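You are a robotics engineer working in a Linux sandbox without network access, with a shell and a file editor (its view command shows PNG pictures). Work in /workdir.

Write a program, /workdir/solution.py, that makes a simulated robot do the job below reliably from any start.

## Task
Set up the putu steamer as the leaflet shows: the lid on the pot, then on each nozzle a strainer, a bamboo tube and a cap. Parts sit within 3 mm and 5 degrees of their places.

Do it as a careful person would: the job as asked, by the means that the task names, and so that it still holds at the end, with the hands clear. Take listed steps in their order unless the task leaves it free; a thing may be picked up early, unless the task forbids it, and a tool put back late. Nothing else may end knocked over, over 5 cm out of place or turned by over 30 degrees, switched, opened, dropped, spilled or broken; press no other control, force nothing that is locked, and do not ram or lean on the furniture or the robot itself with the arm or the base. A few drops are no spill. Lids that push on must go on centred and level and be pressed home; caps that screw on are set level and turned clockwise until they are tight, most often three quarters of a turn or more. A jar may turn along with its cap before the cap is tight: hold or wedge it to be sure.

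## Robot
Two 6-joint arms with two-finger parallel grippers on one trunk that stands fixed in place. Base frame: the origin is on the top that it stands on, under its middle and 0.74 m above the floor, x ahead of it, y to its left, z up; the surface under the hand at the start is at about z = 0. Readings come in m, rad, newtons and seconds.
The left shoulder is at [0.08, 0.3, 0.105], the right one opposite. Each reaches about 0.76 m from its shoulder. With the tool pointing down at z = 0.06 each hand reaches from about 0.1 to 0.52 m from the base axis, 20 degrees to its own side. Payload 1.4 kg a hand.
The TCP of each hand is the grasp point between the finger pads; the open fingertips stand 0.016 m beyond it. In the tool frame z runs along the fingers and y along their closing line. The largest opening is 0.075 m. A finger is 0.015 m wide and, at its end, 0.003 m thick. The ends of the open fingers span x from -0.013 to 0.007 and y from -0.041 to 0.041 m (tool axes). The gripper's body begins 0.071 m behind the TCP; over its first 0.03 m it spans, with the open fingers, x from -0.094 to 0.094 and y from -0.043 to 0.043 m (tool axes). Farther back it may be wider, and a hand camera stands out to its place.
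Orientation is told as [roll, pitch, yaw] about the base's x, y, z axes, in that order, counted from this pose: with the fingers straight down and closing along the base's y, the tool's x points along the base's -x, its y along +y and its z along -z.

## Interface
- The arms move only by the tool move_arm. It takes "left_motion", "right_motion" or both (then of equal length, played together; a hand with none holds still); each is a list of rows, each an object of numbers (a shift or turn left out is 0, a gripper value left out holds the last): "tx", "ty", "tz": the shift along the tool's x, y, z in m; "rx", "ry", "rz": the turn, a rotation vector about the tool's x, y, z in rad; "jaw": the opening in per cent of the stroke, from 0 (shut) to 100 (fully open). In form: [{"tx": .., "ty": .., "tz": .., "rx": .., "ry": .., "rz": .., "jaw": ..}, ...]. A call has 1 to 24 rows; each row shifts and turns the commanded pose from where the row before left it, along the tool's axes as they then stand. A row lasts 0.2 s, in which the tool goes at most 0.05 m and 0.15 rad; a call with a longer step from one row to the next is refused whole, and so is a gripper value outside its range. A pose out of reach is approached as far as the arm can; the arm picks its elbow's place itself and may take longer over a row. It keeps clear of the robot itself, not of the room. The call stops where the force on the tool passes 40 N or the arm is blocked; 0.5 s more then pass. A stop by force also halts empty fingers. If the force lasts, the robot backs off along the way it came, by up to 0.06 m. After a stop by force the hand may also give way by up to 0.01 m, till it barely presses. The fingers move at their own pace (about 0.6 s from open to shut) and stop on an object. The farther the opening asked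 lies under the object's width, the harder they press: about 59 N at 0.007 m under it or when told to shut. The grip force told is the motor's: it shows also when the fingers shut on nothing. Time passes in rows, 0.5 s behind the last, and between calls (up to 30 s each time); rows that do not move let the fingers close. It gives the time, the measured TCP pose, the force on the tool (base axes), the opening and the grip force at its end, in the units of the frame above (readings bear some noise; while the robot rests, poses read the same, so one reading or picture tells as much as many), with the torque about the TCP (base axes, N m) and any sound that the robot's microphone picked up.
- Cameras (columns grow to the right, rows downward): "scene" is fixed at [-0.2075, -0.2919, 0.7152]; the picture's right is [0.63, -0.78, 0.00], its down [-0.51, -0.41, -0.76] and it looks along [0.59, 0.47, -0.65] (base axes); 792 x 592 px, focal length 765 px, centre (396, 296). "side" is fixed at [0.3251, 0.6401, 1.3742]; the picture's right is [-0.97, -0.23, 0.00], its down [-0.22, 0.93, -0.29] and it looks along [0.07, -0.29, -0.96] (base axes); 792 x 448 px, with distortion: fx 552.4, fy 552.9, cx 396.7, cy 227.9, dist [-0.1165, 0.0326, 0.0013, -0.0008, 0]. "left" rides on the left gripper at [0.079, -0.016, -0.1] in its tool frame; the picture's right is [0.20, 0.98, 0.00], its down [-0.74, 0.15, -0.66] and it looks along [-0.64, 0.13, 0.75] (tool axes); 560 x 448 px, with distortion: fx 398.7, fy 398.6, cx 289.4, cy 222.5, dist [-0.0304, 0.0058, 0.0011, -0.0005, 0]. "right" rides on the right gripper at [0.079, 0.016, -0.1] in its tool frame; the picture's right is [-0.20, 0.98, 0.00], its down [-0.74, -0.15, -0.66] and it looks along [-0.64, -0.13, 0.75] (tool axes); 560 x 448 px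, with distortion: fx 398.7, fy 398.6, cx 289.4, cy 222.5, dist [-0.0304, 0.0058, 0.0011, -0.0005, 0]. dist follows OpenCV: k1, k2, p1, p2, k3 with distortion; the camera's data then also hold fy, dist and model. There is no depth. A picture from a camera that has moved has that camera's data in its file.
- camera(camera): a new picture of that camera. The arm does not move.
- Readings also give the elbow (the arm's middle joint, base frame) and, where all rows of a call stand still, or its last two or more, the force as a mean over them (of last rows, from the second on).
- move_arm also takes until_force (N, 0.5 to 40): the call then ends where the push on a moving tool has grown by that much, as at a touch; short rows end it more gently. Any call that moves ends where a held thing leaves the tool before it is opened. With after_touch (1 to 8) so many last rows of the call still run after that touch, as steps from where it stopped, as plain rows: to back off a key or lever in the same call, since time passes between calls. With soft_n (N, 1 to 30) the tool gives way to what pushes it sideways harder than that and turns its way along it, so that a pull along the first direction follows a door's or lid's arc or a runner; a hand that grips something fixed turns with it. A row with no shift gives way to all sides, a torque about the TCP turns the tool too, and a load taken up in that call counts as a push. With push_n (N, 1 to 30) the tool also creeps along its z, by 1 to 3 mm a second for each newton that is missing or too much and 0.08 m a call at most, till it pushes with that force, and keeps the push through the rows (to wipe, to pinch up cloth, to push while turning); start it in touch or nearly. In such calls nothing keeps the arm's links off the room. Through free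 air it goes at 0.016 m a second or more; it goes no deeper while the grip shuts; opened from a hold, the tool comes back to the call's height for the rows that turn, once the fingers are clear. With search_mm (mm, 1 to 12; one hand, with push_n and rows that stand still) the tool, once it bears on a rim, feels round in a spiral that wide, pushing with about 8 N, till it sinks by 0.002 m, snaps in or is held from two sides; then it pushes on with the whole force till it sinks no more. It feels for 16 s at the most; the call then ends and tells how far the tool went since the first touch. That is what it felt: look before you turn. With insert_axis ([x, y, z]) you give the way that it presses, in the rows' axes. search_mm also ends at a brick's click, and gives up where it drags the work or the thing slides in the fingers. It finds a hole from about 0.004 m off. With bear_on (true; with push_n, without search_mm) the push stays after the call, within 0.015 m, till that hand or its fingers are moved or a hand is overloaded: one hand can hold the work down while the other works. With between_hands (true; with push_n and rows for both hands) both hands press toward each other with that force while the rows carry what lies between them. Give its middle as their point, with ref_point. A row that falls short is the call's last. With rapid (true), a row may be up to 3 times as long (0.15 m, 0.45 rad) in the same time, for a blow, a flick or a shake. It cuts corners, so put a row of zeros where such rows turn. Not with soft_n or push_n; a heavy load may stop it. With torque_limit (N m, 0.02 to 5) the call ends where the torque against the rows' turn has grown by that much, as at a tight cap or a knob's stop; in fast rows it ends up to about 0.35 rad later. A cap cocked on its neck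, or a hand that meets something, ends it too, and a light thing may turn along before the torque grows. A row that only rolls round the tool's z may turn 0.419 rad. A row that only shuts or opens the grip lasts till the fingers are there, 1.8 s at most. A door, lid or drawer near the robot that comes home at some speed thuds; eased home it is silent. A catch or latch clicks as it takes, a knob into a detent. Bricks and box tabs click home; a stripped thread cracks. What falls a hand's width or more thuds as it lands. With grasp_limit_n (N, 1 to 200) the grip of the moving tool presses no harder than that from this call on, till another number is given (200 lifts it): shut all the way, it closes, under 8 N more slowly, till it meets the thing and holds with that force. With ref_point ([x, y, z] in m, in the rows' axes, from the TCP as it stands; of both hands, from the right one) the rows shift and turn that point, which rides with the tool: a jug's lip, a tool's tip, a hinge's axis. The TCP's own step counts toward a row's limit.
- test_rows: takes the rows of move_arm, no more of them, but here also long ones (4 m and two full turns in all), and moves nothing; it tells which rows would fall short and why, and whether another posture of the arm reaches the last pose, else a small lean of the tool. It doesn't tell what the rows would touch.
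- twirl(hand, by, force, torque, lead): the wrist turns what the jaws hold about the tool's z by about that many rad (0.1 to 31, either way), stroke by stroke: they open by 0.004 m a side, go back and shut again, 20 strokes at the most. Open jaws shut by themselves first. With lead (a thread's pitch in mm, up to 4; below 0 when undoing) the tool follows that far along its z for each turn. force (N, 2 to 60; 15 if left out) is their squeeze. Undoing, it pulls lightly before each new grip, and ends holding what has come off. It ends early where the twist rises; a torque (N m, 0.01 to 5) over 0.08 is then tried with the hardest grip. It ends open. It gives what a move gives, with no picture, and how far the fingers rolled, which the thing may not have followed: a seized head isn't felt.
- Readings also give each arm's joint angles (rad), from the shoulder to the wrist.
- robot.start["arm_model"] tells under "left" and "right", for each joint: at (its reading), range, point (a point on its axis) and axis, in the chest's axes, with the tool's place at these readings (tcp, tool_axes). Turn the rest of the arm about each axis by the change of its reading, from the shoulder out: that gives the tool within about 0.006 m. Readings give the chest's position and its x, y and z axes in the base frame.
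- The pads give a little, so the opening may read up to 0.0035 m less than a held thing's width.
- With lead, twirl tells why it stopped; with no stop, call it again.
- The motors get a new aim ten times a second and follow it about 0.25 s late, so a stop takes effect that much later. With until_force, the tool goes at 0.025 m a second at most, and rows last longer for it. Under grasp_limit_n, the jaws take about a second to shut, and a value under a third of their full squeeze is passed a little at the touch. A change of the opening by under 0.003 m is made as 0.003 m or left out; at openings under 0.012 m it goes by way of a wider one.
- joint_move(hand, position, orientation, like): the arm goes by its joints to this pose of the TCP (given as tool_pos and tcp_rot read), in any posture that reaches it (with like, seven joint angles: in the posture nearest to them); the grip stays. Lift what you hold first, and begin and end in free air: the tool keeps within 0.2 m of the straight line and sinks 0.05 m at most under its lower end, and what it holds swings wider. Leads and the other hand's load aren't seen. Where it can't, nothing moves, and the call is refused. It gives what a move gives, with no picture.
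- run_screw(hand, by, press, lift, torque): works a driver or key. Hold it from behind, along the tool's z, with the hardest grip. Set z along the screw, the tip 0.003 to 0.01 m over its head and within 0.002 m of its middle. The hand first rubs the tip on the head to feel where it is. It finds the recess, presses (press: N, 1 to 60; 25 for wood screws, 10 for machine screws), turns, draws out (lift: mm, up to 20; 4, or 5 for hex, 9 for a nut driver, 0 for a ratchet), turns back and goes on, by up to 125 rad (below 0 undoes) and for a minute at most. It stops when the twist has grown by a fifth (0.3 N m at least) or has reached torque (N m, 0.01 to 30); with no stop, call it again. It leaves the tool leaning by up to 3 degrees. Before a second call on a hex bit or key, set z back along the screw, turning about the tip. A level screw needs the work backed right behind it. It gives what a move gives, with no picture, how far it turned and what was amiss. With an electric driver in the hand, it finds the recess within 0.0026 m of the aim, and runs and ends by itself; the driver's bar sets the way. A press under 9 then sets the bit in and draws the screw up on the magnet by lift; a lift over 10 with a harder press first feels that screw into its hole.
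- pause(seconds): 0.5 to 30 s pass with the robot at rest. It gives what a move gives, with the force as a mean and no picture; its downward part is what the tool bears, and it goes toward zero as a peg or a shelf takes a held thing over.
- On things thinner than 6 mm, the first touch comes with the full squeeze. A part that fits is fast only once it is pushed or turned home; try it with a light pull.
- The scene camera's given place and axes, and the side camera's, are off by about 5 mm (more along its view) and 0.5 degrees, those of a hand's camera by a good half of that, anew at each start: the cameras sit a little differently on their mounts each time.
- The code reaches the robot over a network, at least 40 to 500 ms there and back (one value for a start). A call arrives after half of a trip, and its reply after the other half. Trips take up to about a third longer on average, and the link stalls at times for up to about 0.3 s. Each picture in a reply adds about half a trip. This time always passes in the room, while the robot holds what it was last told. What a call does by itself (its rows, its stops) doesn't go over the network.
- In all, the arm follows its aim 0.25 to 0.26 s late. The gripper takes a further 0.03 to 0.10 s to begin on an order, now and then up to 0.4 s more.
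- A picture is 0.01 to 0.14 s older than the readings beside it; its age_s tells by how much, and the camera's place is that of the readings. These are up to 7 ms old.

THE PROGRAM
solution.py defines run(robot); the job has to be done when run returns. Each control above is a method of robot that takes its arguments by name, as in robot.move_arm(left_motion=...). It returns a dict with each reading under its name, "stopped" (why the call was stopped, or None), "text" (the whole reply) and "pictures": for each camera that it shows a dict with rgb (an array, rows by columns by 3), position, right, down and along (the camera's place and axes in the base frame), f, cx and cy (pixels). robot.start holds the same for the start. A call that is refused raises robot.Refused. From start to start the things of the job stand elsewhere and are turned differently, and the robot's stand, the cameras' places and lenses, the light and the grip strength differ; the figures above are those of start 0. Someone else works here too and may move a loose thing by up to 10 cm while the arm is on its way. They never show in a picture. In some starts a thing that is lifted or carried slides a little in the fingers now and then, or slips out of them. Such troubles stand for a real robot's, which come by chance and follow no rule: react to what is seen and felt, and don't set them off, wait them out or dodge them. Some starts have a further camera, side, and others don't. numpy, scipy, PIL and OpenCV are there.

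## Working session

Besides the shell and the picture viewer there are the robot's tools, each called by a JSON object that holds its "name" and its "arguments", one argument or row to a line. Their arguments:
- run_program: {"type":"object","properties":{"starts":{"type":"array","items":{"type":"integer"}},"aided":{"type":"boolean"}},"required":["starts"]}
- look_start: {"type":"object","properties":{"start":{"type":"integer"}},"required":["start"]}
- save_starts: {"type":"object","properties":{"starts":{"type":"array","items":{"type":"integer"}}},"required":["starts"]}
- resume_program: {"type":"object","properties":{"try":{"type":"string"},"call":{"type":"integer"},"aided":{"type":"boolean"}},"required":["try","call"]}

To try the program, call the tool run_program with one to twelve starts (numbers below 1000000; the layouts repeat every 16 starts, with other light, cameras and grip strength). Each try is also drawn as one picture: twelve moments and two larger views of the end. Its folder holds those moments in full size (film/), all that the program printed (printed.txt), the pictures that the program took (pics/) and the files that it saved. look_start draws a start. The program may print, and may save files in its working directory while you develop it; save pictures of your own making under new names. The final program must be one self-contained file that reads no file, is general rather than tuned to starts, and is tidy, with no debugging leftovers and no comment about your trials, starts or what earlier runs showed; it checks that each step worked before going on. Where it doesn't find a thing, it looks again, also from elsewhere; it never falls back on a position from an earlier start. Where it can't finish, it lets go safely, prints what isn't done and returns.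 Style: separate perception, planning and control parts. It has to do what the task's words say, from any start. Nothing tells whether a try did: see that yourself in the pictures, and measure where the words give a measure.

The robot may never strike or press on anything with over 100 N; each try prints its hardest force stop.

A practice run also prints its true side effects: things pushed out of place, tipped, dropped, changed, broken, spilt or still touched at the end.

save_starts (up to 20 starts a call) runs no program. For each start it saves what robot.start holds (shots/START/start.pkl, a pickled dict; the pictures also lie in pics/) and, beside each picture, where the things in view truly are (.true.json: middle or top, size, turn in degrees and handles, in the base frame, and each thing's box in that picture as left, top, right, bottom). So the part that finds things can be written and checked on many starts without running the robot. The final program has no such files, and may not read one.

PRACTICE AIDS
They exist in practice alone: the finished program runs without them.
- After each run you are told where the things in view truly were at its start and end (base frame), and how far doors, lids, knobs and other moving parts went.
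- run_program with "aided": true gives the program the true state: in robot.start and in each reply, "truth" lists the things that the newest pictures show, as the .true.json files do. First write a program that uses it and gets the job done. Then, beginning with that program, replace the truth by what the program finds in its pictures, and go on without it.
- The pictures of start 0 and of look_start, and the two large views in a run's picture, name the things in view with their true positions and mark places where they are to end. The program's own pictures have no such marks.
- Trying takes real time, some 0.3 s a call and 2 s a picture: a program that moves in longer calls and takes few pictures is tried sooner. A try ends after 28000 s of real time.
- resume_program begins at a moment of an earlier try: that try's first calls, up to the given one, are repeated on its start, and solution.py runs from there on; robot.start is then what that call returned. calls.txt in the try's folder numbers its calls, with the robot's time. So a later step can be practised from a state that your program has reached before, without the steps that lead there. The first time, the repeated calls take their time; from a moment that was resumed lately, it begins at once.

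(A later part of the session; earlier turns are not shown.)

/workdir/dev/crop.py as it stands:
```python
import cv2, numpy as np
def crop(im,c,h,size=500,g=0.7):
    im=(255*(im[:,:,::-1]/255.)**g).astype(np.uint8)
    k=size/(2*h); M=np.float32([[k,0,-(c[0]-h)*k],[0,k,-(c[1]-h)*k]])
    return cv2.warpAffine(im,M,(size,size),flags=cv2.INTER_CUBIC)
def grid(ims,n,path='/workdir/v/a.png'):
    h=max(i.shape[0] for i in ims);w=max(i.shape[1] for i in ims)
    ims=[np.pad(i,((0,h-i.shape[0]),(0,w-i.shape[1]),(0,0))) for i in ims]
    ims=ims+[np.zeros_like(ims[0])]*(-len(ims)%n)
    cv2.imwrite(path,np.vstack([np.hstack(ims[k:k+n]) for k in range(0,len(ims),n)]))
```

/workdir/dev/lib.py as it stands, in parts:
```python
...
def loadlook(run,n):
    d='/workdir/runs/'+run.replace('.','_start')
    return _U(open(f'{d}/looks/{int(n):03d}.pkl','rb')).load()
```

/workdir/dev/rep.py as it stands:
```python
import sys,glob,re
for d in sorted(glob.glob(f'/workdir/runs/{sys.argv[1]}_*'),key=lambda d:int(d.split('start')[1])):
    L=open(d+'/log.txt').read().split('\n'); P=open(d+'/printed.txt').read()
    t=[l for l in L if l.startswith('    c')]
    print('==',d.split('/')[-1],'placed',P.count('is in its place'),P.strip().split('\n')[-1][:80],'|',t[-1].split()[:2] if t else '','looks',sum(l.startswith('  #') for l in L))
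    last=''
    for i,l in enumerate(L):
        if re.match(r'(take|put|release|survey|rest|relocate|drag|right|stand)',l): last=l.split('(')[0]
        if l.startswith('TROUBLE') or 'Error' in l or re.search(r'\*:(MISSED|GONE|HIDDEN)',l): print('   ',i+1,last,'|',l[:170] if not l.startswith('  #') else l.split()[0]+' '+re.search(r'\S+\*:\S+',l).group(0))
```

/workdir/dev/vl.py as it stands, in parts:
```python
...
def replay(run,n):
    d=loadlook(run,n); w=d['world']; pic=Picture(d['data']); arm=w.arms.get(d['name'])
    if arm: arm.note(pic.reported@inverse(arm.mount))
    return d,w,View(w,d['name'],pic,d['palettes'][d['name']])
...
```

{"name": "run_program", "arguments": {
  "starts": [2,6,7,8,9,11,12,13],
  "aided": true
}}

```text
start 2: the program ran to its end; ended at 467 s after 307 calls; force stops 0; side effects: none; picture: runs/010_start2/film.png
truly, at the start (base frame, m): putu pot middle [0.409, 0.199, 0.038], turned -135.0 degrees; nozzle lid middle [0.665, 0.38, 0.019], turned -127.0 degrees; brass strainer middle [0.276, 0.343, 0.007], turned 125.0 degrees; bamboo tube middle [0.312, 0.026, 0.04], turned -7.0 degrees; wooden cap middle [0.153, 0.175, 0.015], turned 106.0 degrees; brass strainer middle [0.502, 0.322, 0.007], turned 18.0 degrees; bamboo tube middle [0.23, 0.067, 0.04], turned 85.0 degrees; wooden cap middle [0.459, -0.136, 0.015], turned 66.0 degrees; brass strainer middle [0.587, 0.549, 0.007], turned -55.0 degrees; bamboo tube middle [0.408, -0.017, 0.04], turned 172.0 degrees; wooden cap middle [0.271, 0.134, 0.015], turned -42.0 degrees; steamer leaflet middle [0.694, 0.04, 0.133], turned -132.0 degrees
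truly, at the end (base frame, m): putu pot middle [0.41, 0.199, 0.038], turned -135.0 degrees; nozzle lid middle [0.411, 0.199, 0.086], turned -151.0 degrees; bamboo tube middle [0.44, 0.144, 0.118], turned 16.0 degrees; wooden cap middle [0.349, 0.2, 0.165], turned -159.0 degrees; brass strainer middle [0.348, 0.201, 0.097], turned 6.0 degrees; bamboo tube middle [0.349, 0.2, 0.118], turned 108.0 degrees; wooden cap middle [0.441, 0.144, 0.165], turned 88.0 degrees; bamboo tube middle [0.443, 0.251, 0.118], turned -151.0 degrees; wooden cap middle [0.443, 0.251, 0.165], turned -55.0 degrees
A lid is in its place.
A strainer is in its place.
A strainer is in its place.
A strainer is in its place.
A tube is in its place.
A tube is in its place.
A tube is in its place.
A cap is in its place.
A cap is in its place.
A cap is in its place.
The steamer is set up.

start 6: the program ran to its end; ended at 462 s after 283 calls; force stops 0; side effects: none; picture: runs/010_start6/film.png
truly, at the start (base frame, m): putu pot middle [0.351, 0.329, 0.038], turned 133.0 degrees; nozzle lid middle [0.683, 0.403, 0.019], turned -136.0 degrees; brass strainer middle [0.536, 0.597, 0.007], turned 159.0 degrees; bamboo tube middle [0.212, -0.048, 0.04], turned 40.0 degrees; wooden cap middle [0.407, 0.157, 0.015], turned -160.0 degrees; brass strainer middle [0.48, 0.429, 0.007], turned -16.0 degrees; bamboo tube middle [0.289, 0.047, 0.04], turned -75.0 degrees; wooden cap middle [0.162, 0.362, 0.015], turned 64.0 degrees; brass strainer middle [0.429, 0.548, 0.007], turned 39.0 degrees; bamboo tube middle [0.207, 0.134, 0.04], turned -92.0 degrees; wooden cap middle [0.055, 0.098, 0.015], turned -156.0 degrees; steamer leaflet middle [0.553, 0.022, 0.133], turned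 -123.0 degrees
truly, at the end (base frame, m): putu pot middle [0.351, 0.329, 0.038], turned 133.0 degrees; nozzle lid middle [0.352, 0.329, 0.086], turned -138.0 degrees; brass strainer middle [0.292, 0.317, 0.097], turned 123.0 degrees; bamboo tube middle [0.291, 0.317, 0.118], turned 112.0 degrees; wooden cap middle [0.393, 0.282, 0.165], turned -136.0 degrees; bamboo tube middle [0.393, 0.283, 0.118], turned -27.0 degrees; wooden cap middle [0.292, 0.317, 0.165], turned 4.0 degrees; bamboo tube middle [0.37, 0.388, 0.118], turned -32.0 degrees; wooden cap middle [0.37, 0.389, 0.165], turned -12.0 degrees; steamer leaflet middle [0.553, 0.022, 0.133], turned -123.0 degrees
A lid is in its place.
A strainer is in its place.
A strainer is in its place.
A strainer is in its place.
A tube is in its place.
A tube is in its place.
A tube is in its place.
A cap is in its place.
A cap is in its place.
A cap is in its place.
The steamer is set up.

start 7: the program ran to its end; ended at 400 s after 260 calls; force stops 0; side effects: none; picture: runs/010_start7/film.png
truly, at the start (base frame, m): putu pot middle [0.376, 0.306, 0.038], turned -41.0 degrees; nozzle lid middle [0.691, 0.378, 0.019], turned -131.0 degrees; brass strainer middle [0.485, 0.571, 0.007], turned 39.0 degrees; bamboo tube middle [0.235, -0.11, 0.04], turned -126.0 degrees; wooden cap middle [0.354, 0.077, 0.015], turned 167.0 degrees; brass strainer middle [0.575, 0.17, 0.007], turned 168.0 degrees; bamboo tube middle [0.208, 0.171, 0.04], turned -113.0 degrees; wooden cap middle [0.437, -0.029, 0.015], turned 28.0 degrees; brass strainer middle [0.465, 0.466, 0.007], turned -143.0 degrees; bamboo tube middle [0.452, 0.133, 0.04], turned 143.0 degrees; wooden cap middle [0.344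, -0.072, 0.015], turned -148.0 degrees; steamer leaflet middle [0.646, -0.059, 0.133], turned -139.0 degrees
truly, at the end (base frame, m): putu pot middle [0.376, 0.306, 0.038], turned -41.0 degrees; nozzle lid middle [0.377, 0.305, 0.086], turned -138.0 degrees; bamboo tube middle [0.396, 0.364, 0.118], turned -54.0 degrees; wooden cap middle [0.419, 0.258, 0.165], turned -158.0 degrees; brass strainer middle [0.317, 0.293, 0.097], turned 131.0 degrees; bamboo tube middle [0.316, 0.292, 0.118], turned -89.0 degrees; wooden cap middle [0.316, 0.292, 0.165], turned 63.0 degrees; bamboo tube middle [0.418, 0.259, 0.118], turned 167.0 degrees; wooden cap middle [0.396, 0.365, 0.165], turned -88.0 degrees; steamer leaflet middle [0.646, -0.059, 0.133], turned -139.0 degrees
A lid is in its place.
A strainer is in its place.
A strainer is in its place.
A strainer is in its place.
A tube is in its place.
A tube is in its place.
A tube is in its place.
A cap is in its place.
A cap is in its place.
A cap is in its place.
The steamer is set up.

start 8: the program ran to its end; ended at 812 s after 544 calls; force stops 0; side effects: none; picture: runs/010_start8/film.png
truly, at the start (base frame, m): putu pot middle [0.389, 0.238, 0.038], turned 46.0 degrees; nozzle lid middle [0.646, 0.315, 0.019], turned -128.0 degrees; brass strainer middle [0.265, 0.098, 0.007], turned 18.0 degrees; bamboo tube middle [0.179, 0.024, 0.04], turned 54.0 degrees; wooden cap middle [0.257, -0.025, 0.015], turned 170.0 degrees; brass strainer middle [0.424, 0.442, 0.007], turned -101.0 degrees; bamboo tube middle [0.534, 0.146, 0.04], turned 22.0 degrees; wooden cap middle [0.411, -0.058, 0.015], turned -26.0 degrees; brass strainer middle [0.47, 0.372, 0.007], turned -148.0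 degrees; bamboo tube middle [0.063, 0.085, 0.04], turned -127.0 degrees; wooden cap middle [0.43, 0.051, 0.015], turned 170.0 degrees; steamer leaflet middle [0.683, -0.032, 0.133], turned -135.0 degrees
truly, at the end (base frame, m): putu pot middle [0.389, 0.238, 0.038], turned 46.0 degrees; nozzle lid middle [0.389, 0.236, 0.086], turned -126.0 degrees; bamboo tube middle [0.11, -0.189, 0.022], turned -150.0 degrees; wooden cap middle [0.257, -0.025, 0.015], turned 170.0 degrees; brass strainer middle [0.439, 0.2, 0.097], turned -137.0 degrees; bamboo tube middle [0.439, 0.2, 0.118], turned 22.0 degrees; wooden cap middle [0.42, -0.064, 0.015], turned -17.0 degrees; brass strainer middle [0.333, 0.212, 0.097], turned 116.0 degrees; bamboo tube middle [0.396, 0.299, 0.118], turned -6.0 degrees; wooden cap middle [0.43, 0.051, 0.015], turned 170.0 degrees
Trouble: the lid isn't where it was
A lid is in its place.
A strainer is in its place.
A strainer is in its place.
A strainer is in its place.
A tube is in its place.
Trouble: stopped in row 11 (left hand): the held thing left the tool; the commanded pose is now the measured one
A tube is in its place.
Trouble: no tube can be reached
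Trouble: the tube isn't where it was
Trouble: no tube can be reached
Trouble: no tube can be reached
Trouble: the tube isn't where it was
Trouble: no tube can be reached
Trouble: no tube can be reached
Trouble: no tube can be reached
Not done: something.

start 9: the program crashed; ended at 80 s after 36 calls; force stops 0; side effects: putu lid is still touched; picture: runs/010_start9/film.png
truly, at the start (base frame, m): putu pot middle [0.274, 0.24, 0.038], turned -27.0 degrees; nozzle lid middle [0.662, 0.334, 0.019], turned -126.0 degrees; brass strainer middle [0.381, 0.379, 0.007], turned 23.0 degrees; bamboo tube middle [0.564, 0.177, 0.04], turned 138.0 degrees; wooden cap middle [0.46, 0.407, 0.015], turned -68.0 degrees; brass strainer middle [0.625, 0.572, 0.007], turned 115.0 degrees; bamboo tube middle [0.342, -0.029, 0.04], turned 72.0 degrees; wooden cap middle [0.197, 0.062, 0.015], turned -115.0 degrees; brass strainer middle [0.486, 0.564, 0.007], turned -80.0 degrees; bamboo tube middle [0.296, -0.091, 0.04], turned -71.0 degrees; wooden cap middle [0.162, -0.137, 0.015], turned 166.0 degrees; steamer leaflet middle [0.589, -0.117, 0.133], turned -127.0 degrees
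truly, at the end (base frame, m): putu pot middle [0.274, 0.24, 0.038], turned -27.0 degrees; nozzle lid middle [0.633, 0.355, 0.03], turned -126.0 degrees; brass strainer middle [0.381, 0.379, 0.007], turned 23.0 degrees; bamboo tube middle [0.564, 0.177, 0.04], turned 138.0 degrees; wooden cap middle [0.46, 0.407, 0.015], turned -68.0 degrees; brass strainer middle [0.625, 0.572, 0.007], turned 115.0 degrees; bamboo tube middle [0.342, -0.029, 0.04], turned 72.0 degrees; wooden cap middle [0.197, 0.062, 0.015], turned -115.0 degrees; brass strainer middle [0.486, 0.564, 0.007], turned -80.0 degrees; bamboo tube middle [0.296, -0.091, 0.04], turned -71.0 degrees; wooden cap middle [0.162, -0.137, 0.015], turned 166.0 degrees; steamer leaflet middle [0.589, -0.117, 0.133], turned -127.0 degrees
Trouble: the lid isn't where it was
Traceback (most recent call last):
  File "solution.py", line 1635, in do
    self.fill(part, seats)
    ~~~~~~~~~^^^^^^^^^^^^^
  File "solution.py", line 1931, in g
    return f(s,*a,**k)
  File "solution.py", line 1673, in fill
    self.take(thing, grip)
    ~~~~~~~~~^^^^^^^^^^^^^
  File "solution.py", line 1931, in g
    return f(s,*a,**k)
  File "solution.py", line 1781, in take
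    self.watch(thing)
    ~~~~~~~~~~^^^^^^^
  File "solution.py", line 1747, in watch
    seen = self.check(thing)
  File "solution.py", line 1741, in check
    raise Trouble(f"the {thing.part.name} isn't where it was")
<run_path>.Trouble: the lid isn't where it was

During handling of the above exception, another exception occurred:

Traceback (most recent call last):
  File "solution.py", line 1941, in run
    try: _run(_R(robot))
         ~~~~^^^^^^^^^^^
  File "solution.py", line 1864, in run
    left = Job(robot).do()
  File "solution.py", line 1638, in do
    self.recover()
    ~~~~~~~~~~~~^^
  File "solution.py", line 1931, in g
    return f(s,*a,**k)
  File "solution.py", line 1849, in recover
    self.set_down(thing)
    ~~~~~~~~~~~~~^^^^^^^
  File "solution.py", line 1931, in g
    return f(s,*a,**k)
  File "solution.py", line 1841, in set_down
    return self.put(thing, seat)
           ~~~~~~~~^^^^^^^^^^^^^
  File "solution.py", line 1931, in g
    return f(s,*a,**k)
  File "solution.py", line 1802, in put
    self.watch(thing)
    ~~~~~~~~~~^^^^^^^
  File "solution.py", line 1747, in watch
    seen = self.check(thing)
  File "solution.py", line 1741, in check
    raise Trouble(f"the {thing.part.name} isn't where it was")
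<run_path>.Trouble: the lid isn't where it was

start 11: the program ran to its end; ended at 492 s after 305 calls; force stops 0; side effects: none; picture: runs/010_start11/film.png
truly, at the start (base frame, m): putu pot middle [0.338, 0.129, 0.038], turned -135.0 degrees; nozzle lid middle [0.588, 0.252, 0.019], turned -138.0 degrees; brass strainer middle [0.138, 0.199, 0.007], turned 21.0 degrees; bamboo tube middle [0.28, 0.291, 0.04], turned -35.0 degrees; wooden cap middle [0.305, -0.153, 0.015], turned 67.0 degrees; brass strainer middle [0.3, 0.397, 0.007], turned -16.0 degrees; bamboo tube middle [0.249, -0.041, 0.04], turned 157.0 degrees; wooden cap middle [0.085, 0.114, 0.015], turned -33.0 degrees; brass strainer middle [0.473, 0.409, 0.007], turned -39.0 degrees; bamboo tube middle [0.419, -0.029, 0.04], turned -169.0 degrees; wooden cap middle [0.13, -0.102, 0.015], turned 152.0 degrees; steamer leaflet middle [0.548, -0.144, 0.133], turned -133.0 degrees
truly, at the end (base frame, m): putu pot middle [0.338, 0.129, 0.038], turned -135.0 degrees; nozzle lid middle [0.338, 0.13, 0.086], turned -163.0 degrees; brass strainer middle [0.277, 0.143, 0.097], turned 9.0 degrees; bamboo tube middle [0.38, 0.175, 0.118], turned -60.0 degrees; wooden cap middle [0.358, 0.07, 0.165], turned 90.0 degrees; bamboo tube middle [0.357, 0.071, 0.118], turned -179.0 degrees; wooden cap middle [0.277, 0.144, 0.165], turned -32.0 degrees; bamboo tube middle [0.277, 0.143, 0.118], turned -170.0 degrees; wooden cap middle [0.381, 0.175, 0.165], turned -149.0 degrees; steamer leaflet middle [0.548, -0.144, 0.133], turned -133.0 degrees
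A lid is in its place.
A strainer is in its place.
Trouble: the strainer isn't where it was
A strainer is in its place.
A strainer is in its place.
A tube is in its place.
A tube is in its place.
A tube is in its place.
A cap is in its place.
A cap is in its place.
A cap is in its place.
The steamer is set up.

start 12: the program ran to its end; ended at 566 s after 295 calls; force stops 0; side effects: none; picture: runs/010_start12/film.png
truly, at the start (base frame, m): putu pot middle [0.409, 0.27, 0.038], turned -135.0 degrees; nozzle lid middle [0.627, 0.383, 0.019], turned -132.0 degrees; brass strainer middle [0.555, 0.531, 0.007], turned 145.0 degrees; bamboo tube middle [0.304, 0.115, 0.04], turned -157.0 degrees; wooden cap middle [0.198, 0.369, 0.015], turned -151.0 degrees; brass strainer middle [0.485, 0.586, 0.007], turned -90.0 degrees; bamboo tube middle [0.173, 0.239, 0.04], turned -60.0 degrees; wooden cap middle [0.225, 0.169, 0.015], turned 95.0 degrees; brass strainer middle [0.496, 0.474, 0.007], turned -48.0 degrees; bamboo tube middle [0.131, -0.087, 0.04], turned 0.0 degrees; wooden cap middle [0.181, -0.002, 0.015], turned -146.0 degrees; steamer leaflet middle [0.653, 0.029, 0.133], turned -127.0 degrees
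truly, at the end (base frame, m): putu pot middle [0.409, 0.27, 0.038], turned -135.0 degrees; nozzle lid middle [0.408, 0.27, 0.086], turned -126.0 degrees; brass strainer middle [0.353, 0.244, 0.097], turned 109.0 degrees; bamboo tube middle [0.459, 0.234, 0.118], turned -133.0 degrees; wooden cap middle [0.354, 0.244, 0.165], turned 101.0 degrees; bamboo tube middle [0.353, 0.245, 0.118], turned -72.0 degrees; wooden cap middle [0.415, 0.332, 0.165], turned 120.0 degrees; bamboo tube middle [0.415, 0.332, 0.118], turned 157.0 degrees; wooden cap middle [0.46, 0.234, 0.165], turned -86.0 degrees; steamer leaflet middle [0.653, 0.029, 0.133], turned -127.0 degrees
A lid is in its place.
A strainer is in its place.
A strainer is in its place.
A strainer is in its place.
A tube is in its place.
Trouble: the tube isn't where it was
A tube is in its place.
A tube is in its place.
A cap is in its place.
A cap is in its place.
A cap is in its place.
The steamer is set up.

start 13: the program ran to its end; ended at 448 s after 267 calls; force stops 0; side effects: none; picture: runs/010_start13/film.png
truly, at the start (base frame, m): putu pot middle [0.387, 0.159, 0.038], turned -52.0 degrees; nozzle lid middle [0.564, 0.339, 0.019], turned -147.0 degrees; brass strainer middle [0.371, 0.372, 0.007], turned 148.0 degrees; bamboo tube middle [0.3, 0.394, 0.04], turned 114.0 degrees; wooden cap middle [0.208, 0.033, 0.015], turned 138.0 degrees; brass strainer middle [0.517, 0.583, 0.007], turned 75.0 degrees; bamboo tube middle [0.15, 0.075, 0.04], turned -42.0 degrees; wooden cap middle [0.193, 0.251, 0.015], turned 59.0 degrees; brass strainer middle [0.414, 0.466, 0.007], turned 32.0 degrees; bamboo tube middle [0.106, 0.128, 0.04], turned -21.0 degrees; wooden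 cap middle [0.266, -0.039, 0.015], turned 60.0 degrees; steamer leaflet middle [0.609, -0.018, 0.133], turned -144.0 degrees
truly, at the end (base frame, m): putu pot middle [0.387, 0.159, 0.038], turned -52.0 degrees; nozzle lid middle [0.387, 0.157, 0.086], turned -173.0 degrees; brass strainer middle [0.331, 0.182, 0.097], turned 125.0 degrees; bamboo tube middle [0.437, 0.194, 0.118], turned 79.0 degrees; wooden cap middle [0.438, 0.194, 0.165], turned -173.0 degrees; bamboo tube middle [0.395, 0.095, 0.118], turned -18.0 degrees; wooden cap middle [0.33, 0.181, 0.165], turned -12.0 degrees; bamboo tube middle [0.33, 0.182, 0.118], turned 4.0 degrees; wooden cap middle [0.396, 0.095, 0.165], turned 98.0 degrees; steamer leaflet middle [0.609, -0.018, 0.133], turned -144.0 degrees
A lid is in its place.
A strainer is in its place.
A strainer is in its place.
A strainer is in its place.
A tube is in its place.
A tube is in its place.
A tube is in its place.
A cap is in its place.
A cap is in its place.
A cap is in its place.
The steamer is set up.
```

```bash
cd /workdir/dev; python rep.py 010; tail -60 /workdir/runs/010_start9/log.txt | head -48 | cut -c1-220
```

```text
== 010_start2 placed 10 The steamer is set up. | ['c307', '467s'] looks 118
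== 010_start6 placed 10 The steamer is set up. | ['c283', '462s'] looks 112
== 010_start7 placed 10 The steamer is set up. | ['c260', '400s'] looks 111
== 010_start8 placed 6 Not done: something. | ['c541', '810s'] looks 325
    31 take lid[0.640 0.318 0.000]  | TROUBLE the lid isn't where it was
    236 put tube[0.176 0.023 0.020] seat1  | TROUBLE stopped in row 11 (left hand): the held thing left the tool; the commanded pose is now the measured one
    347 release tube[0.392 0.300 0.077] seat1  | TROUBLE no tube can be reached
    389 take tube[0.116 -0.208 0.000]  | TROUBLE the tube isn't where it was
    432 take tube[0.116 -0.208 0.000]  | TROUBLE no tube can be reached
    475 take tube[0.116 -0.208 0.000]  | TROUBLE no tube can be reached
    516 take tube[0.096 -0.156 0.000]  | TROUBLE the tube isn't where it was
    557 take tube[0.096 -0.156 0.000]  | TROUBLE no tube can be reached
    586 take tube[0.096 -0.156 0.000]  | TROUBLE no tube can be reached
    629 take tube[0.096 -0.156 0.000]  | TROUBLE no tube can be reached
== 010_start9 placed 0 <run_path>.Trouble: the lid isn't where it was | ['c35', '80s'] looks 19
    42 take lid[0.667 0.332 -0.000]  | #18 lid*:GONE0.71
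    43 take lid[0.667 0.332 -0.000]  | TROUBLE the lid isn't where it was
    48 put lid[0.663 0.332 0.012] seatNone  | #19 lid*:GONE0.71
    49 put lid[0.663 0.332 0.012] seatNone  | TROUBLE the lid isn't where it was
== 010_start11 placed 10 The steamer is set up. | ['c305', '492s'] looks 132
    128 take strainer[0.475 0.407 0.000]  | TROUBLE the strainer isn't where it was
== 010_start12 placed 10 The steamer is set up. | ['c295', '566s'] looks 119
    213 take tube[0.128 -0.090 -0.000]  | TROUBLE the tube isn't where it was
== 010_start13 placed 10 The steamer is set up. | ['c267', '448s'] looks 117
  #18 left c34 0.6s lid*:GONE0.71
TROUBLE the lid isn't where it was
recover (cpu 24)
set_down lid[0.663 0.332 0.012] (cpu 24)
put lid[0.663 0.332 0.012] seatNone (cpu 24)
    c35 80s l m5 at[630.5 351.9 40.7] t39 err[-2.8 0.3 -6.9] F[2 0 -4] gap23.6 
  #19 left c36 0.5s lid*:GONE0.71
TROUBLE the lid isn't where it was
Traceback (most recent call last):
  File "solution.py", line 1635, in do
    self.fill(part, seats)
    ~~~~~~~~~^^^^^^^^^^^^^
  File "solution.py", line 1931, in g
    return f(s,*a,**k)
  File "solution.py", line 1673, in fill
    self.take(thing, grip)
    ~~~~~~~~~^^^^^^^^^^^^^
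  File "solution.py", line 1931, in g
    return f(s,*a,**k)
  File "solution.py", line 1781, in take
    self.watch(thing)
    ~~~~~~~~~~^^^^^^^
  File "solution.py", line 1747, in watch
    seen = self.check(thing)
  File "solution.py", line 1741, in check
    raise Trouble(f"the {thing.part.name} isn't where it was")
<run_path>.Trouble: the lid isn't where it was

During handling of the above exception, another exception occurred:

Traceback (most recent call last):
  File "solution.py", line 1941, in run
    try: _run(_R(robot))
         ~~~~^^^^^^^^^^^
  File "solution.py", line 1864, in run
    left = Job(robot).do()
  File "solution.py", line 1638, in do
    self.recover()
    ~~~~~~~~~~~~^^
  File "solution.py", line 1931, in g
    return f(s,*a,**k)
  File "solution.py", line 1849, in recover
    self.set_down(thing)
    ~~~~~~~~~~~~~^^^^^^^
  File "solution.py", line 1931, in g
    return f(s,*a,**k)
  File "solution.py", line 1841, in set_down
    return self.put(thing, seat)
```

```bash
cd /workdir/dev; head -43 /workdir/runs/010_start9/log.txt | cut -c1-260; cat vl.py lib.py; python vl.py 500 3 010.9:1 010.9:16:lid 010.9:17:lid 010.9:18:lid 010.9:19:lid 010.9:3
```

```text
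begin (cpu 0)
  #1 scene c0 3.4s NEW:lid[0.64 0.32 0.00][-26 -10 -1] NEW:pot[0.25 0.24 0.00][-26 -4 -1] NEW:tub[0.54 0.18 0.00][-24 3 0] NEW:tub[0.28 -0.09 0.00][-20 3 0] NEW:tub[0.32 -0.02 0.00][-22 5 0] NEW:cap[0.18 0.06 0.00][-21 -2 0] NEW:cap[0.44 0.40 0.00][-20 -3 0] N
  #2 side c0 2.3s lid:0.76[-26 -10 -1] pot:0.80[-26 -4 -1] tub:0.75[-24 3 0] cap:0.65[-21 -2 0] cap:0.74[-20 -3 0] cap:0.83[-22 1 0] str:0.99[-21 1 -0] str:0.89[-18 -4 -0] str:0.85[-25 -4 -0] NEW:tub[0.30 -0.10 0.00][8 -5 0] NEW:tub[0.36 -0.03 0.00][14 -3 0] D
  #3 left c0 1.1s
  #4 right c0 0.6s
    c1 8s l j0 at[184.9 624.8 104.1] t-1 err F[-1 1 -1] gap74.9 
    c2 10s l m8 at[178.0 610.9 199.8] t7 err[0.4 -0.1 -2.0] F[-0 -0 0] gap74.9 
  #5 left c3 1.4s
    c4 13s r j0 at[302.4 -297.1 117.9] t-3 err F[-0 0 -0] gap74.9 
    c5 15s r m8 at[287.7 -296.7 183.4] t14 err[0.2 0.5 -0.6] F[0 -0 1] gap74.9 
  #6 right c6 0.5s
rest (cpu 9)
    c7 18s r m8 at[328.2 -299.0 251.9] t35 err[-0.5 1.0 -2.4] F[0 -0 -1] gap74.9 
  #7 scene c8 2.0s lid:0.82[-26 -10 -1] pot:0.80[-26 -4 -1] tub:0.81[-24 3 0] cap:0.69[-21 -2 0] cap:0.82[-20 -3 0] str:0.91[-21 1 -0] str:0.95[-18 -4 -0] str:0.91[-25 -4 -0] NEW:tub[0.32 -0.02 0.00][-22 5 0] DEL:tub[0.36 -0.03 0.00]
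  #8 side c9 1.9s lid:0.78[-26 -10 -1] pot:0.81[-26 -4 -1] tub:0.79[-24 3 0] cap:0.66[-21 -2 0] cap:0.72[-20 -3 0] cap:0.82[-22 1 0] str:0.99[-21 1 -0] str:0.94[-18 -4 -0] str:0.89[-25 -4 -0] NEW:tub[0.31 -0.10 0.00][12 -5 0] NEW:tub[0.36 -0.03 0.00][14 -3 0] 
    c10 27s l m16 at[254.8 330.1 155.4] t15 err[1.1 1.0 0.8] F[0 1 0] gap74.9 
  #9 left c11 1.4s lid:0.74[-5 -4 -1] pot:0.74[-6 -5 -1] tub:0.71[-6 -5 0] cap:0.78[-7 -5 -0] str:0.96s19[-6 -4 -0]
    c12 33s l m15 at[261.2 144.0 164.2] t11 err[-0.2 0.3 -0.6] F[-1 0 -2] gap74.9 
  #10 left c13 0.6s cap:0.66[4 -3 0] NEW:tub[0.35 -0.03 -0.00][5 -3 -0] NEW:tub[0.30 -0.09 0.00][5 -4 0] DEL:tub[0.31 -0.10 0.00] DEL:tub[0.36 -0.03 0.00]
    c14 38s l m14 at[375.8 271.8 164.0] t13 err[-0.8 -0.5 0.1] F[-2 1 -1] gap74.9 
    c15 42s l m14 at[385.0 477.2 161.0] t15 err[-0.6 -1.5 0.0] F[-1 0 -1] gap74.9 
  #11 left c16 0.4s lid:0.60[4 -0 -1] cap:0.81[2 -2 -0] str:0.95s19[1 -2 -0] str:0.99[-0 -1 -1]
    c17 47s l m15 at[389.8 194.4 147.6] t13 err[0.8 0.8 -0.9] F[1 -1 1] gap74.9 
    c18 51s l m15 at[175.4 -0.4 129.2] t11 err[1.1 0.5 -0.7] F[0 -1 0] gap74.9 
  #12 left c19 0.6s tub:0.78[11 -3 -0] tub:0.75[10 -3 0] cap:HIDDEN0.81 cap:MISSED0.81 cap:MISSED0.81
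    c20 54s l m7 at[221.9 7.8 152.2] t14 err[-0.3 -0.6 -2.9] F[-0 -1 -1] gap74.9 
  #13 left c21 0.3s tub:0.76[9 -5 -0] tub:0.74[8 -5 0] cap:0.81[8 -5 -0]
fill lid (cpu 21)
  #14 scene c22 0.4s lid:0.82[6 -3 -1] pot:0.78x17[6 -5 -1] tub:0.83[6 -4 0] tub:0.78[7 -3 -0] tub:0.75[6 -4 -0] cap:0.74[6 -4 -0] cap:0.74[4 -5 0] cap:0.71[6 -5 -0] str:0.94[5 -4 -0] str:0.95[4 -4 -0] str:0.91[4 -3 -1]
  #15 side c23 0.4s lid:0.76[5 -2 -1] pot:0.83[6 -5 -1] tub:0.71[6 -3 0] tub:0.68[7 -3 -0] cap:0.67[4 -4 0] cap:0.94[6 -4 0] str:0.95[5 -3 -0] str:0.87[4 -3 -0] str:0.85[3 -2 -1]
take lid[0.667 0.332 -0.000] (cpu 22)
    c24 60s l m16 at[479.2 89.9 209.2] t40 err[-1.3 -0.4 -0.7] F[-2 0 -0] gap47.9 
    c25 64s l m16 at[643.5 331.3 75.9] t40 err[-1.3 -1.7 2.1] F[-2 1 -1] gap47.9 
  #16 left c26 0.5s lid:0.65[6 -2 -1]
    c27 66s l m4 at[643.9 331.4 74.6] t40 err[-1.6 -0.9 1.0] F[-2 0 0] gap47.9 
    c28 69s l m8 at[658.9 332.1 37.0] t40 err[-1.9 -0.1 2.4] F[-1 0 -0] gap47.9 
  #17 left c29 0.4s lid:0.72[6 -2 -1]
    c30 71s l m4 at[660.7 332.7 35.6] t40 err[-0.2 0.4 4.0] F[-1 1 0] gap47.9 
    c31 73s l m4 at[661.1 332.4 32.2] t40 err[0.1 0.2 0.6] F[-1 0 0] gap47.9 
    c32 74s l m1 at[661.1 332.5 31.7] t40 err[0.1 0.3 0.1] F[2 0 1] gap23.6 
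    c33 77s l m12 at[657.6 331.9 45.2] t38 err[-1.9 0.0 -8.7] F[1 0 -5] gap23.6 
  #18 left c34 0.6s lid*:GONE0.71
TROUBLE the lid isn't where it was
# view looks: vl.py size cols run:n[:part] ...
from lib import *
def replay(run,n):
    d=loadlook(run,n); w=d['world']; pic=Picture(d['data']); arm=w.arms.get(d['name'])
    if arm: arm.note(pic.reported@inverse(arm.mount))
    return d,w,View(w,d['name'],pic,d['palettes'][d['name']])
if __name__=='__main__':
  ims=[]; size=int(sys.argv[1])
  for a in sys.argv[3:]:
    run,n,*p=a.split(':'); d,w,v=replay(run+'' if '_' in run else run,n); items=[]; txt=a+' '
    for th in sorted(w.things,key=lambda t:PARTS.index(t.part)):
        v.last=None; r=v.follow(th)
        if v.last is not None and (not p or p[0]=='all' or th.part.name.startswith(p[0])): items.append((th.part,v.last.frame)); txt+=f'{th.part.name[:3]}:{r[0]}{v.last.support:.2f} '
    if p and p[0] not in('all','none') and items: items=[min(items,key=lambda i:np.linalg.norm(i[1][:3,3]))]
    im=overlay(v.picture,items,size,full=not p or p[0] in('all','none'),text=txt)
    ims.append(im[::-1,::-1].copy() if 0 else im)
  grid(ims,int(sys.argv[2]))
import glob, pickle, os, sys, time
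for f in sorted(glob.glob('/workdir/dev/src/*.py')): exec(compile(open(f).read(),f,'exec'))
from crop import crop, grid
from base import fk, ik, IDX
np.set_printoptions(precision=4,suppress=True,linewidth=170)
def loadlog(run): return pickle.load(open(f'/workdir/runs/{run}/log.pkl','rb'))
def overlay(pic,items,size=400,full=False,text=''):
    U=[pic.project(carry(fr,np.vstack([m.outline(inverse(fr)[:3,3],np.linalg.norm(fr[:3,3])/pic.focal[0]*4)[0],m.spots]))) for m,fr in items]
    U=np.vstack(U) if U else np.zeros((0,2)); U=U[pic.contains(U,0)]
    if full or not len(U): c=np.array([pic.width,pic.height])/2; h=pic.width/2
    else: c=(U.min(0)+U.max(0))/2; h=(U.max(0)-U.min(0)).max()/2+8
    im=crop(pic.rgb,c,h,size)
    for u in (U-c+h)*size/(2*h): cv2.circle(im,tuple(int(round(x*16)) for x in u),14,(0,0,255),-1,cv2.LINE_AA,4)
    cv2.putText(im,text,(3,14),0,.45,(255,255,255),1,cv2.LINE_AA); return im
class _U(pickle.Unpickler):
    def persistent_load(s,n): return globals()[n]
def loadlook(run,n):
    d='/workdir/runs/'+run.replace('.','_start')
    return _U(open(f'{d}/looks/{int(n):03d}.pkl','rb')).load()
```

View /workdir/v/a.png

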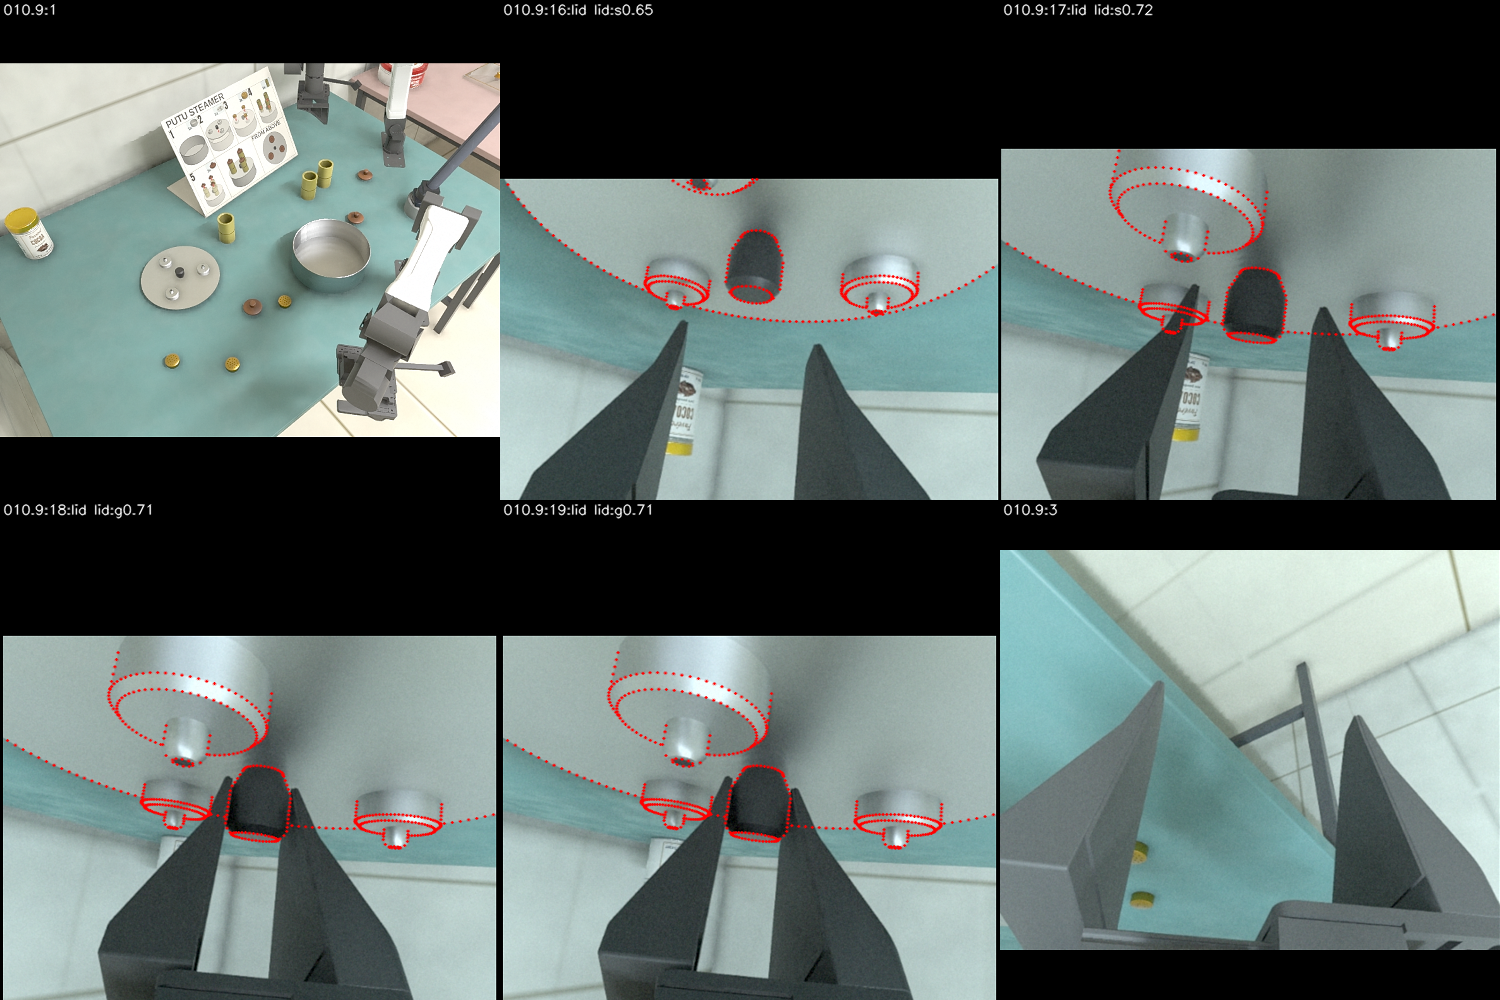

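```bash
cd /workdir/dev; cat > /tmp/p1.py <<'E'
import sys; sys.path.insert(0,'/workdir/dev')
from vl import *
for n in range(3,20):
    d=loadlook('010.9',n)
    if d['name']!='left': continue
    before=d['palettes']['left'].table.copy(); d,w,v=replay('010.9',n)
    print(n,before,d['palettes']['left'].table,np.bincount(v.classes.ravel(),minlength=5)*100//v.classes.size)
l=np.log(v.picture.smooth+4); h=l[...,::2]-l[...,1:2]
print(h[60,450],h[200,40],h[300,500])
E
python /tmp/p1.py; sed -n 222,262p /workdir/runs/010_start8/log.txt | cut -c1-330
```

```text
3 [-0.34 -0.07] [-0.4795 -0.0013] [29 70  0  0  0]
5 [-0.4795 -0.0013] [-0.4851 -0.0005] [27 72  0  0  0]
9 [-0.4851 -0.0005] [-0.4831  0.0002] [30 66  1  0  0]
10 [-0.4831  0.0002] [-0.4739 -0.0001] [47 46  4  0  1]
11 [-0.4739 -0.0001] [-0.4862  0.0054] [54 43  0  0  1]
12 [-0.4862  0.0054] [-0.4772 -0.0003] [56 36  4  0  1]
13 [-0.4772 -0.0003] [-0.4698 -0.0003] [48 44  6  0  0]
16 [-0.4698 -0.0003] [-0.4443 -0.011 ] [25 74  0  0  0]
17 [-0.4443 -0.011 ] [-0.421  -0.0118] [16 83  0  0  0]
18 [-0.421  -0.0118] [-0.2147 -0.0094] [99  0  0  0  0]
19 [-0.2147 -0.0094] [-0.1877 -0.017 ] [99  0  0  0  0]
[-0.1546 -0.0472] [-0.4237 -0.0135] [-0.1397 -0.0204]
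  #79 side c174 0.2s lid:0.98[-4 1 -1] tub:0.65[-4 -2 1] tub:0.69[-3 -1 0] cap:0.73[-3 0 -0] cap:0.90[-3 1 -0] cap:0.74[-2 -0 -1] str:0.80[-5 0 -0]
take tube[0.176 0.023 0.000] (cpu 60)
    c175 281s l m17 at[169.1 34.8 116.9] t20 err[0.1 -0.9 -0.4] F[0 -2 1] gap69.7 
  #80 left c176 0.2s tub:0.80[-3 -1 0] cap:0.89[-3 1 -0] cap:HIDDEN0.74
    c177 282s l m4 at[168.0 35.0 116.5] t20 err[-0.5 -0.3 -1.0] F[1 -1 0] gap69.7 
    c178 286s l m10 at[173.5 25.6 68.7] t21 err[0.1 -1.1 2.4] F[-0 -0 -0] gap69.7 
  #81 left c179 0.2s tub:0.73[-3 -1 0]
    c180 287s l m4 at[174.2 26.6 64.7] t20 err[0.6 -0.3 1.3] F[1 -0 1] gap69.7 
    c181 289s l m4 at[173.9 26.9 63.3] t20 err[0.3 -0.0 -0.1] F[-0 0 1] gap69.7 
    c182 291s l m1 at[174.2 27.1 62.6] t20 err[0.4 0.1 -0.8] F[-0 1 2] gap44.5 
    c183 293s l m7 at[173.8 27.2 82.6] t20 err[-0.7 0.1 -5.1] F[-1 0 -1] gap44.5 
  #82 left c184 0.5s tub*:0.74[-3 -2 1] cap:HIDDEN0.84
put tube[0.176 0.023 0.020] seat1 (cpu 61)
    c185 298s l m18 at[361.7 68.4 190.5] t39 err F[-0 1 -1] gap0.0 stopped in row 11 (left hand): the held thing left the tool; the commanded pose is now the measured one
TROUBLE stopped in row 11 (left hand): the held thing left the tool; the commanded pose is now the measured one
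recover (cpu 62)
    c186 299s l m1 at[362.1 68.7 190.6] t39 err F[0 1 -0] gap59.8 
    c187 301s l m7 at[353.4 74.6 218.4] t39 err F[1 -0 -1] gap59.8 
  #83 left c188 0.2s
  #84 scene c189 0.4s lid:0.92[-4 1 -1] tub:0.76[-4 -2 1] cap:0.71[-3 1 -0] cap:0.81[-2 -0 -1] str:0.90[-5 0 -0]
  #85 side c190 0.4s lid:0.87[-4 1 -1] tub:0.65[-4 -2 1] tub:0.63[-3 2 -0] cap:0.79[-2 -0 -1] str:0.87[-5 0 -0] str:0.87[-4 0 -0]
    c191 304s l j0 at[354.0 75.1 218.4] t39 err F[0 1 -0] gap59.8 
    c192 307s l m9 at[298.6 75.3 127.7] t18 err[0.9 0.1 1.5] F[1 1 1] gap74.8 
  #86 left c193 0.5s lid:HIDDEN0.93 tub:HIDDEN0.92 cap:0.78x40[-11 6 -0] cap:MISSED0.80x307[-6 1 -0] cap:0.80[-6 1 -0]
  #87 scene c194 0.3s lid:0.80[-4 1 -1] tub:0.76[-4 -2 1] cap:0.82[-3 1 -0] cap:0.83[-2 -0 -1] str:0.89[-5 0 -0] str:0.78[-4 0 -0]
  #88 side c195 0.4s lid:0.91[-4 1 -1] tub:0.64[-4 -2 1] tub:0.63[-3 2 -0] cap:0.83[-2 -0 -1] str:0.80[-5 0 -0] str:0.87[-4 0 -0]
    c196 312s l m10 at[179.3 147.0 185.0] t19 err[1.7 -3.4 0.9] F[1 0 1] gap74.8 
  #89 left c197 0.3s lid:0.82[-4 1 -1] cap:0.72[-3 1 -0] cap:0.76[-2 -0 -1] str:0.85[-5 0 -0] str:HIDDEN0.87
  #90 scene c198 0.4s tub:0.77[-4 -2 1] tub:0.88[-4 2 -1] cap:0.71[-3 1 -0] cap:0.81[-2 -0 -1]
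  #91 side c199 0.4s lid:0.93[-4 1 -1] tub:0.73x22[-4 -2 1] tub:0.58[-4 1 -0] cap:0.89[-3 1 -0] str:0.81[-5 0 -0] str:0.83[-4 0 -1]
    c200 317s l m9 at[284.9 187.4 167.4] t5 err[1.6 -0.6 1.4] F[-1 -0 -0] gap74.8 
  #92 left c201 0.3s lid:0.74[-4 1 -1] cap:0.72[-3 1 -0] cap:0.75[-2 -0 -1] str:0.90s19[-4 0 -0]
  #93 scene c202 0.3s tub:0.76[-4 -2 1] cap:0.73[-3 1 -0] cap:0.80[-2 -0 -1]
  #94 side c203 0.3s lid:0.90[-4 1 -1] tub:0.65[-4 -2 1] tub:0.60[-3 1 -1] cap:0.77[-2 -0 -1] str:0.80[-4 0 -0]
    c204 322s l m10 at[274.5 339.8 145.3] t10 err[-0.5 0.1 -0.8] F[1 0 1] gap74.8 
  #95 left c205 0.5s lid:0.73[-4 2 -1] tub:0.83[-4 2 -0] str:0.89s19[-4 1 -1]
  #96 scene c206 0.4s lid:0.84[-4 2 -1] tub:0.79[-4 -2 1] tub:0.79[-4 2 -0] cap:0.70[-3 1 -0] cap:0.80[-2 -0 -1] str:0.87[-4 1 -1] str:0.86[-4 1 -1]
  #97 side c207 0.4s lid:0.92[-4 2 -1] tub:0.65[-4 -2 1] tub:0.62[-4 2 -0] cap:0.90[-3 1 -0] cap:0.78[-2 -0 -1]
    c208 327s l m13 at[277.0 396.4 132.3] t6 err[1.2 -0.9 1.1] F[-1 -0 0] gap74.8 
  #98 left c209 0.3s lid:0.76[-4 2 -1] cap:HIDDEN0.73x118 cap:0.70[-2 0 -1] str:0.87s16[-4 1 -1]
  #99 scene c210 0.4s lid:0.84[-4 2 -1] tub:0.77[-4 -2 1] tub:0.77[-4 2 -0] cap:0.69[-3 1 -0] cap:0.81[-2 0 -1] str:0.89[-4 1 -1] str:0.82[-4 1 -1]
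```

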